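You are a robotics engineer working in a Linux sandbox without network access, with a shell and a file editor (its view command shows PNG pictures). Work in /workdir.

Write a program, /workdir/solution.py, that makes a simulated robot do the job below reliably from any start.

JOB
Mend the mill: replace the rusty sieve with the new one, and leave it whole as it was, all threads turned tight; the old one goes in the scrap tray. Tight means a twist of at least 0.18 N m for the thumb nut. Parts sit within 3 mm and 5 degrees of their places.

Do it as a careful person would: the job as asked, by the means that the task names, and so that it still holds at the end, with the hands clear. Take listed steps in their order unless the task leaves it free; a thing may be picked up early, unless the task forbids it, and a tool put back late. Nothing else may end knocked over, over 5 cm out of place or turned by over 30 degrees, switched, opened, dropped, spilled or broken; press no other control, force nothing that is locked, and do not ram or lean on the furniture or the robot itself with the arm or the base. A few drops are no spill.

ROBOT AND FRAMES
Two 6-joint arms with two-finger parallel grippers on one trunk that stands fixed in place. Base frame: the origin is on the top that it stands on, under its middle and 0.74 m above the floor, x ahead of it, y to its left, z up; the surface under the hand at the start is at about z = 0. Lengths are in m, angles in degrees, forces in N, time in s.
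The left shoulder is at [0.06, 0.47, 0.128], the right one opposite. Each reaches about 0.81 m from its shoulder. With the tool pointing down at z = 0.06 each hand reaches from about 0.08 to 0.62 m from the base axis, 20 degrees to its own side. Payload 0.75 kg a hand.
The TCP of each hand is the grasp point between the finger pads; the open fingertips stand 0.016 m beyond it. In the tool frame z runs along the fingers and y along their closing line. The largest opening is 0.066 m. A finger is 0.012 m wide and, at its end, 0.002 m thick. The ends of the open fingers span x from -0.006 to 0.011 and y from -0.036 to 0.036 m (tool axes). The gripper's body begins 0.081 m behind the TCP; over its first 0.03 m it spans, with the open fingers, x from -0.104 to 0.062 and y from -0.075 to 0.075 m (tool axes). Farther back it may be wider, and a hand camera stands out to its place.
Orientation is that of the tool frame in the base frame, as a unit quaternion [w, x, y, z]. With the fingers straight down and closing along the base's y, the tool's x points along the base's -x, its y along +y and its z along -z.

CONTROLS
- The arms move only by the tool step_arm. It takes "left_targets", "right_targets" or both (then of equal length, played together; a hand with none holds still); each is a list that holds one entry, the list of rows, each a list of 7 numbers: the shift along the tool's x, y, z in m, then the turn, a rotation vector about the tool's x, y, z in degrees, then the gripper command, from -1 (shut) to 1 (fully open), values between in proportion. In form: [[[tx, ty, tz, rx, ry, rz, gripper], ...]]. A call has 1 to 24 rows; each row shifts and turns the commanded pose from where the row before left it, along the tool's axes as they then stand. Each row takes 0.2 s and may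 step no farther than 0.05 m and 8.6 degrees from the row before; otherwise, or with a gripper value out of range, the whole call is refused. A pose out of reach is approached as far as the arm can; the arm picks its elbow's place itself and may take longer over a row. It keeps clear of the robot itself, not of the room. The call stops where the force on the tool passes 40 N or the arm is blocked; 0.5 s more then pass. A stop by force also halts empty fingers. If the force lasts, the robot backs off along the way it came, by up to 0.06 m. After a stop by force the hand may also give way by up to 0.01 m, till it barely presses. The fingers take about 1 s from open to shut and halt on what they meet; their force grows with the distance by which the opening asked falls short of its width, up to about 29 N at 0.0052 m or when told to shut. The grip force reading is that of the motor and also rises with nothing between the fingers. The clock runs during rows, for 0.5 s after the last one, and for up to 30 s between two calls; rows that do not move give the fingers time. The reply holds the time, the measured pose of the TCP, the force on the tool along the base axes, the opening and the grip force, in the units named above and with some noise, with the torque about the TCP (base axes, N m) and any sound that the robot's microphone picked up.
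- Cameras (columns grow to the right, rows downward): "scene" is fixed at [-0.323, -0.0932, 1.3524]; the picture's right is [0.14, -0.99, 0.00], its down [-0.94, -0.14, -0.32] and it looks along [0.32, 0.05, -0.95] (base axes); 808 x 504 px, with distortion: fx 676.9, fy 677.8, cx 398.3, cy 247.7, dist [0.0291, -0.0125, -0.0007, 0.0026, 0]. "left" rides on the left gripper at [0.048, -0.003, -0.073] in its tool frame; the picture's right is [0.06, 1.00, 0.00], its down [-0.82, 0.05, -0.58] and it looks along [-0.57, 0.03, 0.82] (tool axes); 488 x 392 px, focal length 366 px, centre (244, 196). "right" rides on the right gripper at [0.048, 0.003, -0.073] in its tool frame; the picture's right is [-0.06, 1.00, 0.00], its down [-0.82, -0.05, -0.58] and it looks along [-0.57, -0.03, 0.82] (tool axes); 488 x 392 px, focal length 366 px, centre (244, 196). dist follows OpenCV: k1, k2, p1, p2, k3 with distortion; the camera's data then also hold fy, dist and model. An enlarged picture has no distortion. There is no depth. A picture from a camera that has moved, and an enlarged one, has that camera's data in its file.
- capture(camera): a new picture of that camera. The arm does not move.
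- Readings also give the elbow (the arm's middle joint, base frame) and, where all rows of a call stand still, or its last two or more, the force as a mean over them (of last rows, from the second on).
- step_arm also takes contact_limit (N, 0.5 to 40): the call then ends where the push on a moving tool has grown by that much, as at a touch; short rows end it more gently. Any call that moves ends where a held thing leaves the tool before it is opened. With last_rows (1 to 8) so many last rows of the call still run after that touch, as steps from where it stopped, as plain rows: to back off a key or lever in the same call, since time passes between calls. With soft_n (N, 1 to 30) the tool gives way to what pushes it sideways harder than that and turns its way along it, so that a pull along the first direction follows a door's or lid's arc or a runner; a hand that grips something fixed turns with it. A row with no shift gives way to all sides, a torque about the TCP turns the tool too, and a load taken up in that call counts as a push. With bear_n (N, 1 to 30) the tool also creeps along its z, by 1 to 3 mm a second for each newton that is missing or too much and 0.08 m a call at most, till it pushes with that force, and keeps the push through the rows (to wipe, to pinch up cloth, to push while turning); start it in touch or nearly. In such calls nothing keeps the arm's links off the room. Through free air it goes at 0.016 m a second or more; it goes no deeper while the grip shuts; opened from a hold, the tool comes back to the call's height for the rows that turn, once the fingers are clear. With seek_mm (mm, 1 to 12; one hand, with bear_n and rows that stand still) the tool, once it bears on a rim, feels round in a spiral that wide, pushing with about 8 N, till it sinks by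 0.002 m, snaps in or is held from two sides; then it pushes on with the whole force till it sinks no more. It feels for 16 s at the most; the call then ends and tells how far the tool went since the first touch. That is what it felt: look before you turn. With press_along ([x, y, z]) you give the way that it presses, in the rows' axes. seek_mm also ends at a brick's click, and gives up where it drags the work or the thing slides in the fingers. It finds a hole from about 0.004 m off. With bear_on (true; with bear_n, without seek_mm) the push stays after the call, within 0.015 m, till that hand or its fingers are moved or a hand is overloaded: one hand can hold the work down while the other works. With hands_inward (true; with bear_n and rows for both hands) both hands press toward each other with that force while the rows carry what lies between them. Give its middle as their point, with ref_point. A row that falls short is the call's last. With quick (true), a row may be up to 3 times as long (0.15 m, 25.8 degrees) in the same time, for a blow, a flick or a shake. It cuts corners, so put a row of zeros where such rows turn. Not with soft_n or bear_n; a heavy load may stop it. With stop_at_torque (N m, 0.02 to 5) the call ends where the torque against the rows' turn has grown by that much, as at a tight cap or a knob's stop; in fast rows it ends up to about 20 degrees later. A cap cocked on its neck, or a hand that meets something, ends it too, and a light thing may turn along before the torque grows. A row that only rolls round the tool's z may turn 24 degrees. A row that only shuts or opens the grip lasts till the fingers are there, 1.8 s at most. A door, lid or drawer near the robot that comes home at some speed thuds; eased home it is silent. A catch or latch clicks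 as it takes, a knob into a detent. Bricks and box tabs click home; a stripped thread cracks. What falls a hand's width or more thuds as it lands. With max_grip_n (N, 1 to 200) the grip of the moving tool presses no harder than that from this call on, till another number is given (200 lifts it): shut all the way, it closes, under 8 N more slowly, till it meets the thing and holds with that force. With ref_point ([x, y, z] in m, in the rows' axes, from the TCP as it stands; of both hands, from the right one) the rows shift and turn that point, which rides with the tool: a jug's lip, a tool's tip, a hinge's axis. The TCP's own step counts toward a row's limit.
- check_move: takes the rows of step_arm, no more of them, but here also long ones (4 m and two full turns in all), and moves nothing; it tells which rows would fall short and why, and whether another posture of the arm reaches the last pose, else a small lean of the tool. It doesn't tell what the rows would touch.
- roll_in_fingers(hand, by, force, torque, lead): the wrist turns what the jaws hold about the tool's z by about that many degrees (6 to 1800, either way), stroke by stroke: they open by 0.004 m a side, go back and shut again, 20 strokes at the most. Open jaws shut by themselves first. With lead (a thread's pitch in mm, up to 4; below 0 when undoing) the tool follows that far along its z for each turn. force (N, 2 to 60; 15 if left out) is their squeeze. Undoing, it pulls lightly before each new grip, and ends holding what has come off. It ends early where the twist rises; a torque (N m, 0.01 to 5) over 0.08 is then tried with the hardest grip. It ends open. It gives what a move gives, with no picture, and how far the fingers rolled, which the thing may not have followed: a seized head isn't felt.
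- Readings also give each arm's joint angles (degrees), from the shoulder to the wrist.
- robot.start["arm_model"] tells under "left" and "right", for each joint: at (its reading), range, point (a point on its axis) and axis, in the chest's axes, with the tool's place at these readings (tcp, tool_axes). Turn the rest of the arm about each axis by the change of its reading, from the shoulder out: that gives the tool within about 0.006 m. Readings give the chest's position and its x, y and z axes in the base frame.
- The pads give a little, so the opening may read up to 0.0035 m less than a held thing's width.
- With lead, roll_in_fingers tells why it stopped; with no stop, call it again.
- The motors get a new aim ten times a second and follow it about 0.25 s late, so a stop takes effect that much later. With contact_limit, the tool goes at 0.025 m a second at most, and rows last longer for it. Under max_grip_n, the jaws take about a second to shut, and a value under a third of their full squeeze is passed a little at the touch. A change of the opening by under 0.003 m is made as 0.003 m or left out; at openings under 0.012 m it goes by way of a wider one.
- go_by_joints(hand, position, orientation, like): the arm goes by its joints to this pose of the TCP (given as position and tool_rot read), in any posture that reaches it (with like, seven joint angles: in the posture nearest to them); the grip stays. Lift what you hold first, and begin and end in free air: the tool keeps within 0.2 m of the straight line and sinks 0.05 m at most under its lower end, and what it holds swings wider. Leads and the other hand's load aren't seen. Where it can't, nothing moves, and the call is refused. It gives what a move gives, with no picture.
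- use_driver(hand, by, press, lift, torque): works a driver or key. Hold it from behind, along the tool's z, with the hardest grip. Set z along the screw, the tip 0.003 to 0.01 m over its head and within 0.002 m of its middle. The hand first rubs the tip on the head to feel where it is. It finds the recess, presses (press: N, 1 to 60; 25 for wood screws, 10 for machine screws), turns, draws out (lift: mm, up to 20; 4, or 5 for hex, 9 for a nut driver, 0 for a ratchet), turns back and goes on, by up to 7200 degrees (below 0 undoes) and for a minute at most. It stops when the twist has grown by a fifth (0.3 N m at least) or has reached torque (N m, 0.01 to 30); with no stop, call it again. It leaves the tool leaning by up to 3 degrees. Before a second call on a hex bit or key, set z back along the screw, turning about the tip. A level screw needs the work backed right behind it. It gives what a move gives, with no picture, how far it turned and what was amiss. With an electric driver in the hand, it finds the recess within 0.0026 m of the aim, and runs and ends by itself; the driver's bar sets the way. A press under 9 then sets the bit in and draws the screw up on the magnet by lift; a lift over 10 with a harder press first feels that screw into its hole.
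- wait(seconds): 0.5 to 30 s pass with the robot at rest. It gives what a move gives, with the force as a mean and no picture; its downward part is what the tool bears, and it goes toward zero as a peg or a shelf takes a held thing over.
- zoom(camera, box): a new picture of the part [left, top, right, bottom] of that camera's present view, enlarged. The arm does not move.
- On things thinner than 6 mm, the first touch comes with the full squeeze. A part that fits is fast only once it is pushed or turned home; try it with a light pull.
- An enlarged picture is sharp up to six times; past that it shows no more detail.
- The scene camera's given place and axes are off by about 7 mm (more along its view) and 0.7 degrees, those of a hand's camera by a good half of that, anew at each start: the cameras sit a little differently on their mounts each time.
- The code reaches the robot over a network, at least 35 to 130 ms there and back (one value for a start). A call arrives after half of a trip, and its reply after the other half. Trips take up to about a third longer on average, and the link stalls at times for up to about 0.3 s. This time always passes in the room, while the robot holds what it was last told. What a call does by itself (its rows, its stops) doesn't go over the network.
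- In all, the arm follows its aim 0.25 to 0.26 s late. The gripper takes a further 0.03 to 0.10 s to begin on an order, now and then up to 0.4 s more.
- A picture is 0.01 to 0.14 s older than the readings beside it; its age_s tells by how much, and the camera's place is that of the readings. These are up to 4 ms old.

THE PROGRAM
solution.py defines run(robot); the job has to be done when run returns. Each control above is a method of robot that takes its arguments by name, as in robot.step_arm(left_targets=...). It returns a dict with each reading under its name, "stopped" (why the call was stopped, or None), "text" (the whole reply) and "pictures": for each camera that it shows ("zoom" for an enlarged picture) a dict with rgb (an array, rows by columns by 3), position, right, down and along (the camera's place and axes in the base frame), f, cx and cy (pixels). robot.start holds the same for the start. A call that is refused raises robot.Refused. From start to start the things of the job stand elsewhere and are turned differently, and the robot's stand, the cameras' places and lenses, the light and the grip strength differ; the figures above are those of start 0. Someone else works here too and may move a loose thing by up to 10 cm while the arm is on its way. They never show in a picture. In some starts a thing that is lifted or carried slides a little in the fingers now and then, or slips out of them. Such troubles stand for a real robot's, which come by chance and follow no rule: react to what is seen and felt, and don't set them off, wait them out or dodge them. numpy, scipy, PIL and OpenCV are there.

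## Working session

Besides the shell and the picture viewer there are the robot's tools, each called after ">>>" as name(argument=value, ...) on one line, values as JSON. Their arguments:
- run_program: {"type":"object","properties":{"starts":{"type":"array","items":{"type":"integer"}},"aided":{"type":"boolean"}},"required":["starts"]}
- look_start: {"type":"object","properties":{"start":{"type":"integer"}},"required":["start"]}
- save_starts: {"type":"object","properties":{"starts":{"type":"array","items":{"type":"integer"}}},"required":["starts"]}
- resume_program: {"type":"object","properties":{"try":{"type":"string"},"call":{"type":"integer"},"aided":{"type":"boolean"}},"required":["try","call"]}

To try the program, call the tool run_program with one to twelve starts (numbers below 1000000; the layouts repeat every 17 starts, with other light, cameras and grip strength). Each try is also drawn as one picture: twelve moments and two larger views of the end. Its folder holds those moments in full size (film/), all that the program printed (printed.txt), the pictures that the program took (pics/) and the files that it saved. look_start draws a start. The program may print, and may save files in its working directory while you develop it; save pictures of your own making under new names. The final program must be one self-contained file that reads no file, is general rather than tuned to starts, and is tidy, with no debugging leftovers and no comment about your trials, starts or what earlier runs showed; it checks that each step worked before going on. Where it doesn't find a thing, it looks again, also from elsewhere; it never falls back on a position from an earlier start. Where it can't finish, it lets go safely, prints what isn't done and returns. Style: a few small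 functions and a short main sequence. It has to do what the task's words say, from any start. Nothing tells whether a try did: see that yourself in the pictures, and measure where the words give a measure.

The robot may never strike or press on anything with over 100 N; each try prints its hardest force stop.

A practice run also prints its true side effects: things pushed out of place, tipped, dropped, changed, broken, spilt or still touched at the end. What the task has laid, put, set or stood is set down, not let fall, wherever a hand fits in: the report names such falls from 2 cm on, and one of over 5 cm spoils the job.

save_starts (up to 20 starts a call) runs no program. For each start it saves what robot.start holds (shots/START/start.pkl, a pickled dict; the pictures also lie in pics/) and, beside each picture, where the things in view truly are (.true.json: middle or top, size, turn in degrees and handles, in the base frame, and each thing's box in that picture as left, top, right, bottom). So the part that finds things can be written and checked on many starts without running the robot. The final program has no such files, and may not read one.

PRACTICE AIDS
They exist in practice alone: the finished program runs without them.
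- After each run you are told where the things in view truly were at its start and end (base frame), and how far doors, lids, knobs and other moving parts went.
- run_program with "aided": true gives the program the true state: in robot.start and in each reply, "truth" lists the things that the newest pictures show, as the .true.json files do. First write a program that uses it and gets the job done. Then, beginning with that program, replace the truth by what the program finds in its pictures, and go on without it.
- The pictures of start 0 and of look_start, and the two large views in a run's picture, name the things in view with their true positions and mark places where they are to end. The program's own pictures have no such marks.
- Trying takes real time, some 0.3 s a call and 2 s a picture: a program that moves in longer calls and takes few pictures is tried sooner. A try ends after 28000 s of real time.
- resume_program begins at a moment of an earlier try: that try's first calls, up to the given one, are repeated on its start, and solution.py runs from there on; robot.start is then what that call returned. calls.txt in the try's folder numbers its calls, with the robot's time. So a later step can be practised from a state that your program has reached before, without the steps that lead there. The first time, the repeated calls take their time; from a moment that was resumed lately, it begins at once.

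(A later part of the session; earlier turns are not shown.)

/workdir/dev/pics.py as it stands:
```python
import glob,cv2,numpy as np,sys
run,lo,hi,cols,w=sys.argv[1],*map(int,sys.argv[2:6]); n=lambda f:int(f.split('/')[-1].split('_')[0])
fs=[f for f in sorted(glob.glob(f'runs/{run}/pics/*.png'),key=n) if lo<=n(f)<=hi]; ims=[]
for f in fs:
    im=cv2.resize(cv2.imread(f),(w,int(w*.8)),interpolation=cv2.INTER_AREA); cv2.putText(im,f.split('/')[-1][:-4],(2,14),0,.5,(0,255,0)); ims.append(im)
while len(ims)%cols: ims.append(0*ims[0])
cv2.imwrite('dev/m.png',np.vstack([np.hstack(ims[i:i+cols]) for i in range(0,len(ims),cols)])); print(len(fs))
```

```bash
cd /workdir && python3 dev/pics.py 066_start247 500 760 6 250; python3 - <<'E'
import glob,json,numpy as np
n=lambda f:int(f.split('/')[-1].split('_')[0])
for f in sorted(glob.glob('runs/066_start247/pics/*right.json'),key=n):
    if 500<n(f)<760:
        d=json.load(open(f)); C=np.array([d[k] for k in('right','down','along')]).T
        R=C@np.array([[-.06,1,0],[-.82,-.05,-.58],[-.57,-.03,.82]]); p=d['position']-R@[.048,.003,-.073]
        print(n(f),np.round(p,3),'head %.0f tilt %.0f'%(np.degrees(np.arctan2(-R[1,0],-R[0,0])),np.degrees(np.arcsin(np.hypot(*R[:2,2])))))
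E
ls runs/066_start247; sed -n 555,660p runs/066_start247/calls.txt | awk '{printf "%s:%s %s; ",$1,$2,substr($4,1,1)}'
```

```text
11
501 [-0.01  -0.096  0.154] head -10 tilt 15
641 [-0.012 -0.209  0.207] head 90 tilt 1
646 [-0.04  -0.087  0.192] head -17 tilt 0
647 [-0.04  -0.087  0.192] head -17 tilt 0
653 [ 0.167 -0.017  0.289] head 75 tilt 1
656 [0.191 0.096 0.14 ] head 75 tilt 16
660 [-0.013 -0.206  0.211] head 91 tilt 1
665 [-0.039 -0.087  0.193] head -17 tilt 0
670 [-0.011 -0.096  0.16 ] head -10 tilt 15
calls.txt
film
film.png
pics
printed.txt
solution.py
555:621.6 s; 556:622.4 s; 557:623.2 s; 558:624.1 s; 559:624.9 s; 560:625.7 s; 561:626.5 s; 562:627.4 s; 563:628.2 s; 564:629.0 s; 565:629.9 s; 566:630.7 s; 567:631.5 s; 568:632.3 s; 569:633.1 s; 570:634.0 s; 571:634.8 s; 572:635.6 s; 573:636.5 s; 574:637.3 s; 575:638.1 s; 576:638.9 s; 577:639.8 s; 578:640.6 s; 579:641.4 s; 580:642.2 s; 581:643.1 s; 582:644.7 s; 583:645.9 s; 584:649.8 s; 585:652.6 s; 586:652.7 c; 587:652.9 c; 588:655.8 s; 589:659.3 s; 590:661.3 s; 591:661.5 c; 592:665.0 s; 593:665.8 s; 594:666.6 s; 595:667.4 s; 596:667.5 c; 597:667.7 c; 598:668.6 s; 599:669.4 s; 600:671.4 s; 601:674.4 s; 602:674.5 c; 603:676.1 s; 604:677.2 s; 605:677.3 c; 606:678.4 s; 607:681.6 s; 608:682.4 s; 609:682.5 c; 610:686.0 s; 611:686.8 s; 612:687.6 s; 613:688.5 s; 614:688.6 c; 615:689.9 s; 616:690.9 s; 617:691.9 s; 618:692.7 s; 619:692.8 c; 620:693.7 s; 621:694.5 s; 622:695.4 s; 623:696.2 s; 624:697.0 s; 625:697.8 s; 626:698.7 s; 627:699.5 s; 628:700.3 s; 629:701.1 s; 630:702.0 s; 631:702.8 s; 632:703.6 s; 633:704.4 s; 634:705.3 s; 635:706.1 s; 636:706.9 s; 637:707.8 s; 638:708.6 s; 639:709.4 s; 640:710.2 s; 641:711.0 s; 642:711.9 s; 643:712.7 s; 644:713.5 s; 645:714.4 s; 646:715.2 s; 647:716.0 s; 648:716.8 s; 649:717.7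 s; 650:719.5 s; 651:720.7 s; 652:722.3 s; 653:723.6 s; 654:724.4 s; 655:725.2 s; 656:726.0 s; 657:726.9 s; 658:727.7 s; 659:728.5 s; 660:729.3 s; 
```

View /workdir/dev/m.png

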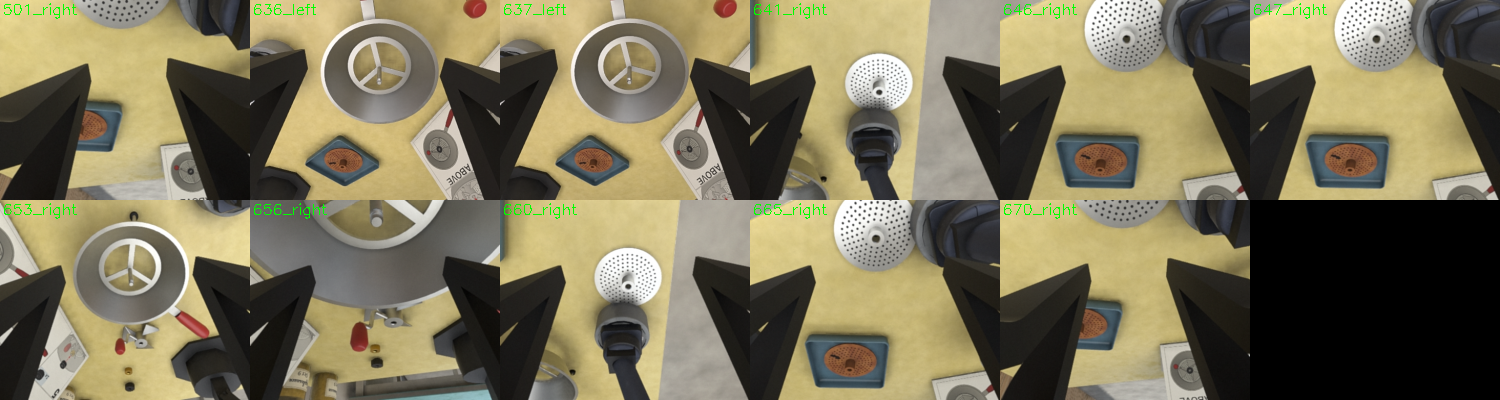

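View /workdir/runs/066_start247/film.png

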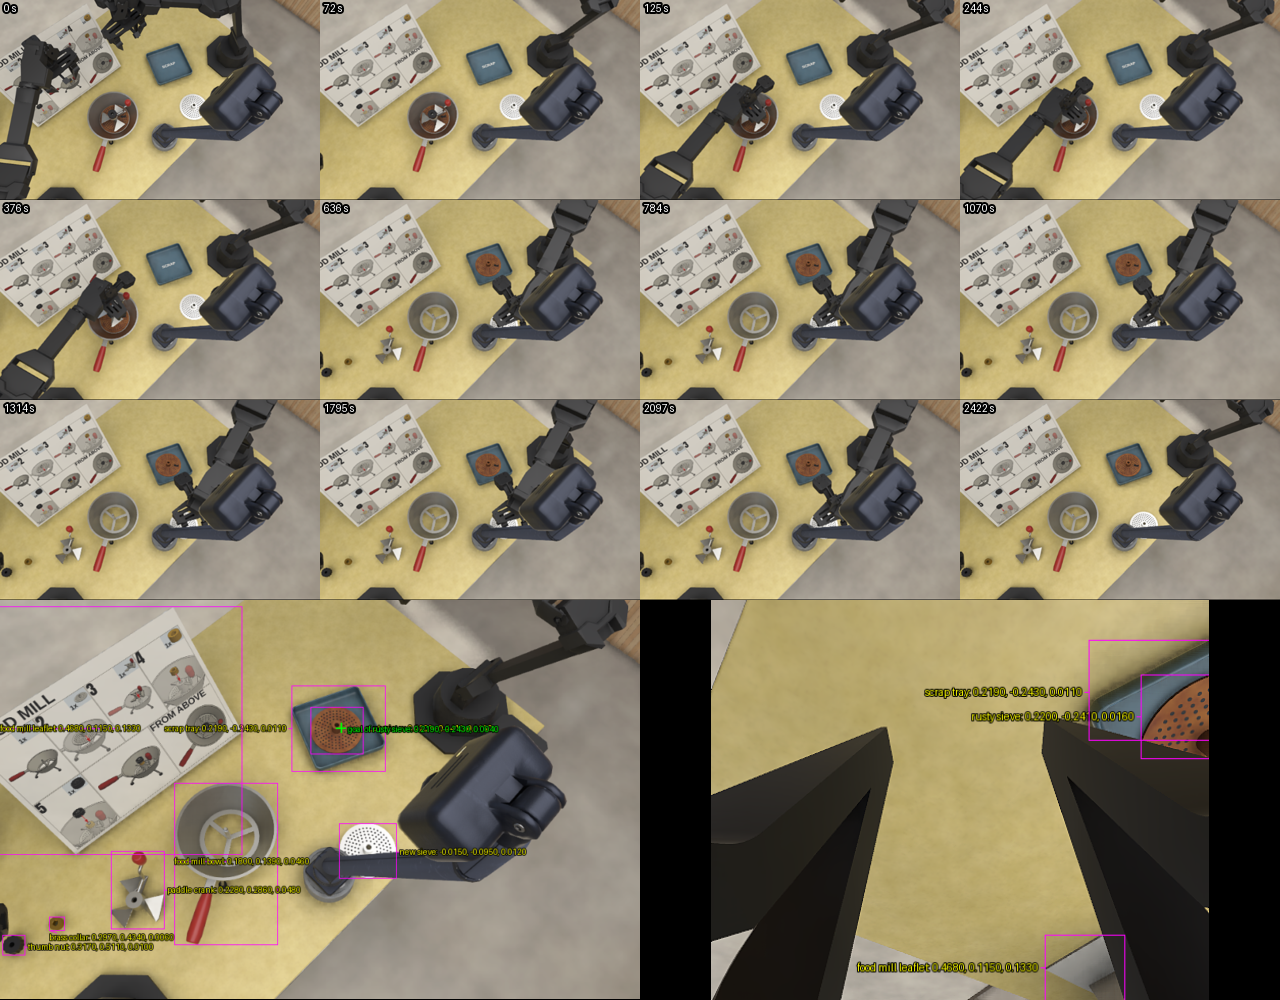

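```bash
cd /workdir && cmp solution.py runs/066_start251/solution.py && echo same; wc -l solution.py; grep -n "#" solution.py | grep -v -- "-----" | cut -c1-150; grep -n "print(" solution.py
```

```text
same
1562 solution.py
133:# An outline has a row for each point: its place, its tangent and the kind of
134:# change that the picture shows across it.
175:    quality: float  # share of the outline in view that lies on an edge
176:    seen: float  # share of the outline in view
327:        # The unknowns are the middle, the camera's error sideways and a swelling of all the patches.
429:    seat: float = 0.0  # height of its foot in the mill
430:    hollow: float = 0.0  # how far the post goes in before it meets the bore
431:    apart: float = 0.5  # share of the ground that shows round its face
433:    quality: float = 0.5  # of a fit that counts as the thing
434:    faintness: float = 0.0  # how much less will do where it is known to be
435:    girth: float = 0.057  # radius of its widest round part
470:    area: float  # as seen from most sides
471:    level: float  # height of its gripped middle over the part's foot
472:    profile: list  # radii, each with its height over that middle
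473:    depth: float = 0.005  # how far past the middle the fingertips go
474:    swing: float = 40  # how far the hand may lean to stand the part up
490:CLEAR_LEVEL = 0.185  # at this height the hand and its load pass over the mill
495:AISLE = 0.3  # up to this far ahead, the hands cross the table without meeting tall things
513:        self.offsets = np.zeros(8)  # radians: of the joints, and of the camera about the tool's x and y
517:        self.held_place = self.held_axes = None  # the held part's pose in the tool frame
630:        if self.place[0] < min(above[0] - 0.05, 0):  # the robot's mast is in the way
777:BY_THE_MILL = 0.16  # within this distance of the post, the bowl is in the hand's way
789:        self.fitter, self.carrier = self.arms  # the arm at the mill and that at the tray
792:        self.threaded = True  # whether the nut may hold on to the post
793:        self.misses = 0  # grips in a row that have missed a fallen part
795:        self.ground = self.room = None  # points of the table and the free space round each, low and high
796:        self.handle = self.knob_home = None  # bearings of the mill's handle and the crank's knob
1159:TIGHT = 0.38  # N m as read, which includes the wrist's friction
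1238:LOW = 0.025  # a part whose middle is lower than this lies on the table
1239:APPROACHES = [(0, 36), (0, 0), (20, 0), (-20, 0)]  # to a fallen part: the turn aside and the greatest lean
1315:        lean = -19 * unit(aside) @ toward(heading)  # in under the rim or the handle
1396:    take_apart(bench)  # the part may lie under the paddles
1474:        mill_stands(bench, arm)  # measured now, as the sieve will hide it
1537:        print(f"Mishap: {mishap}.")
1562:    print(f"Not done: {'; '.join(undone)}." if undone else "The mill is mended.")
```

View /workdir/runs/066_start249/film.png

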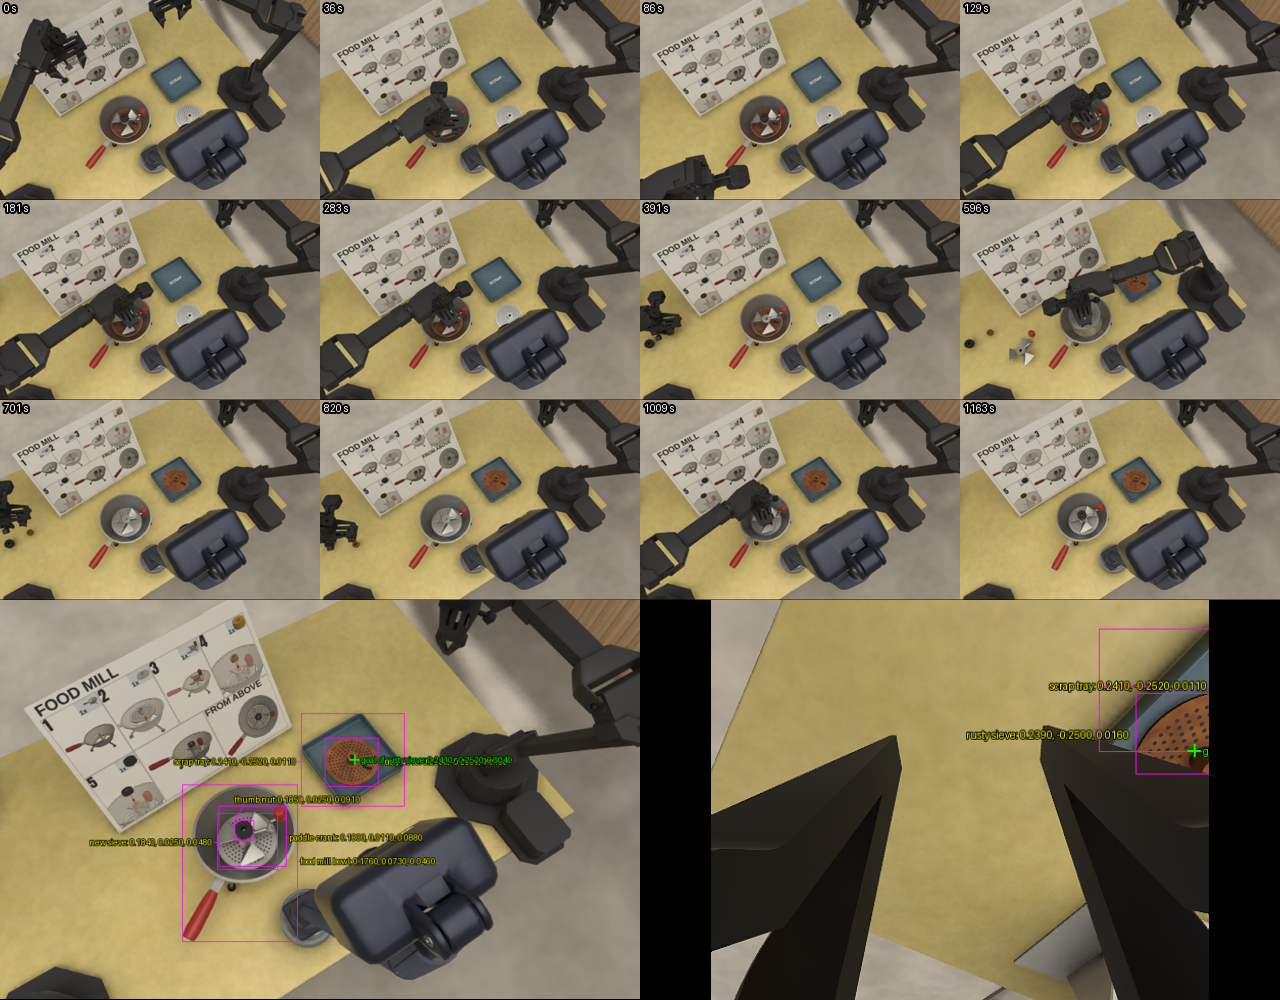

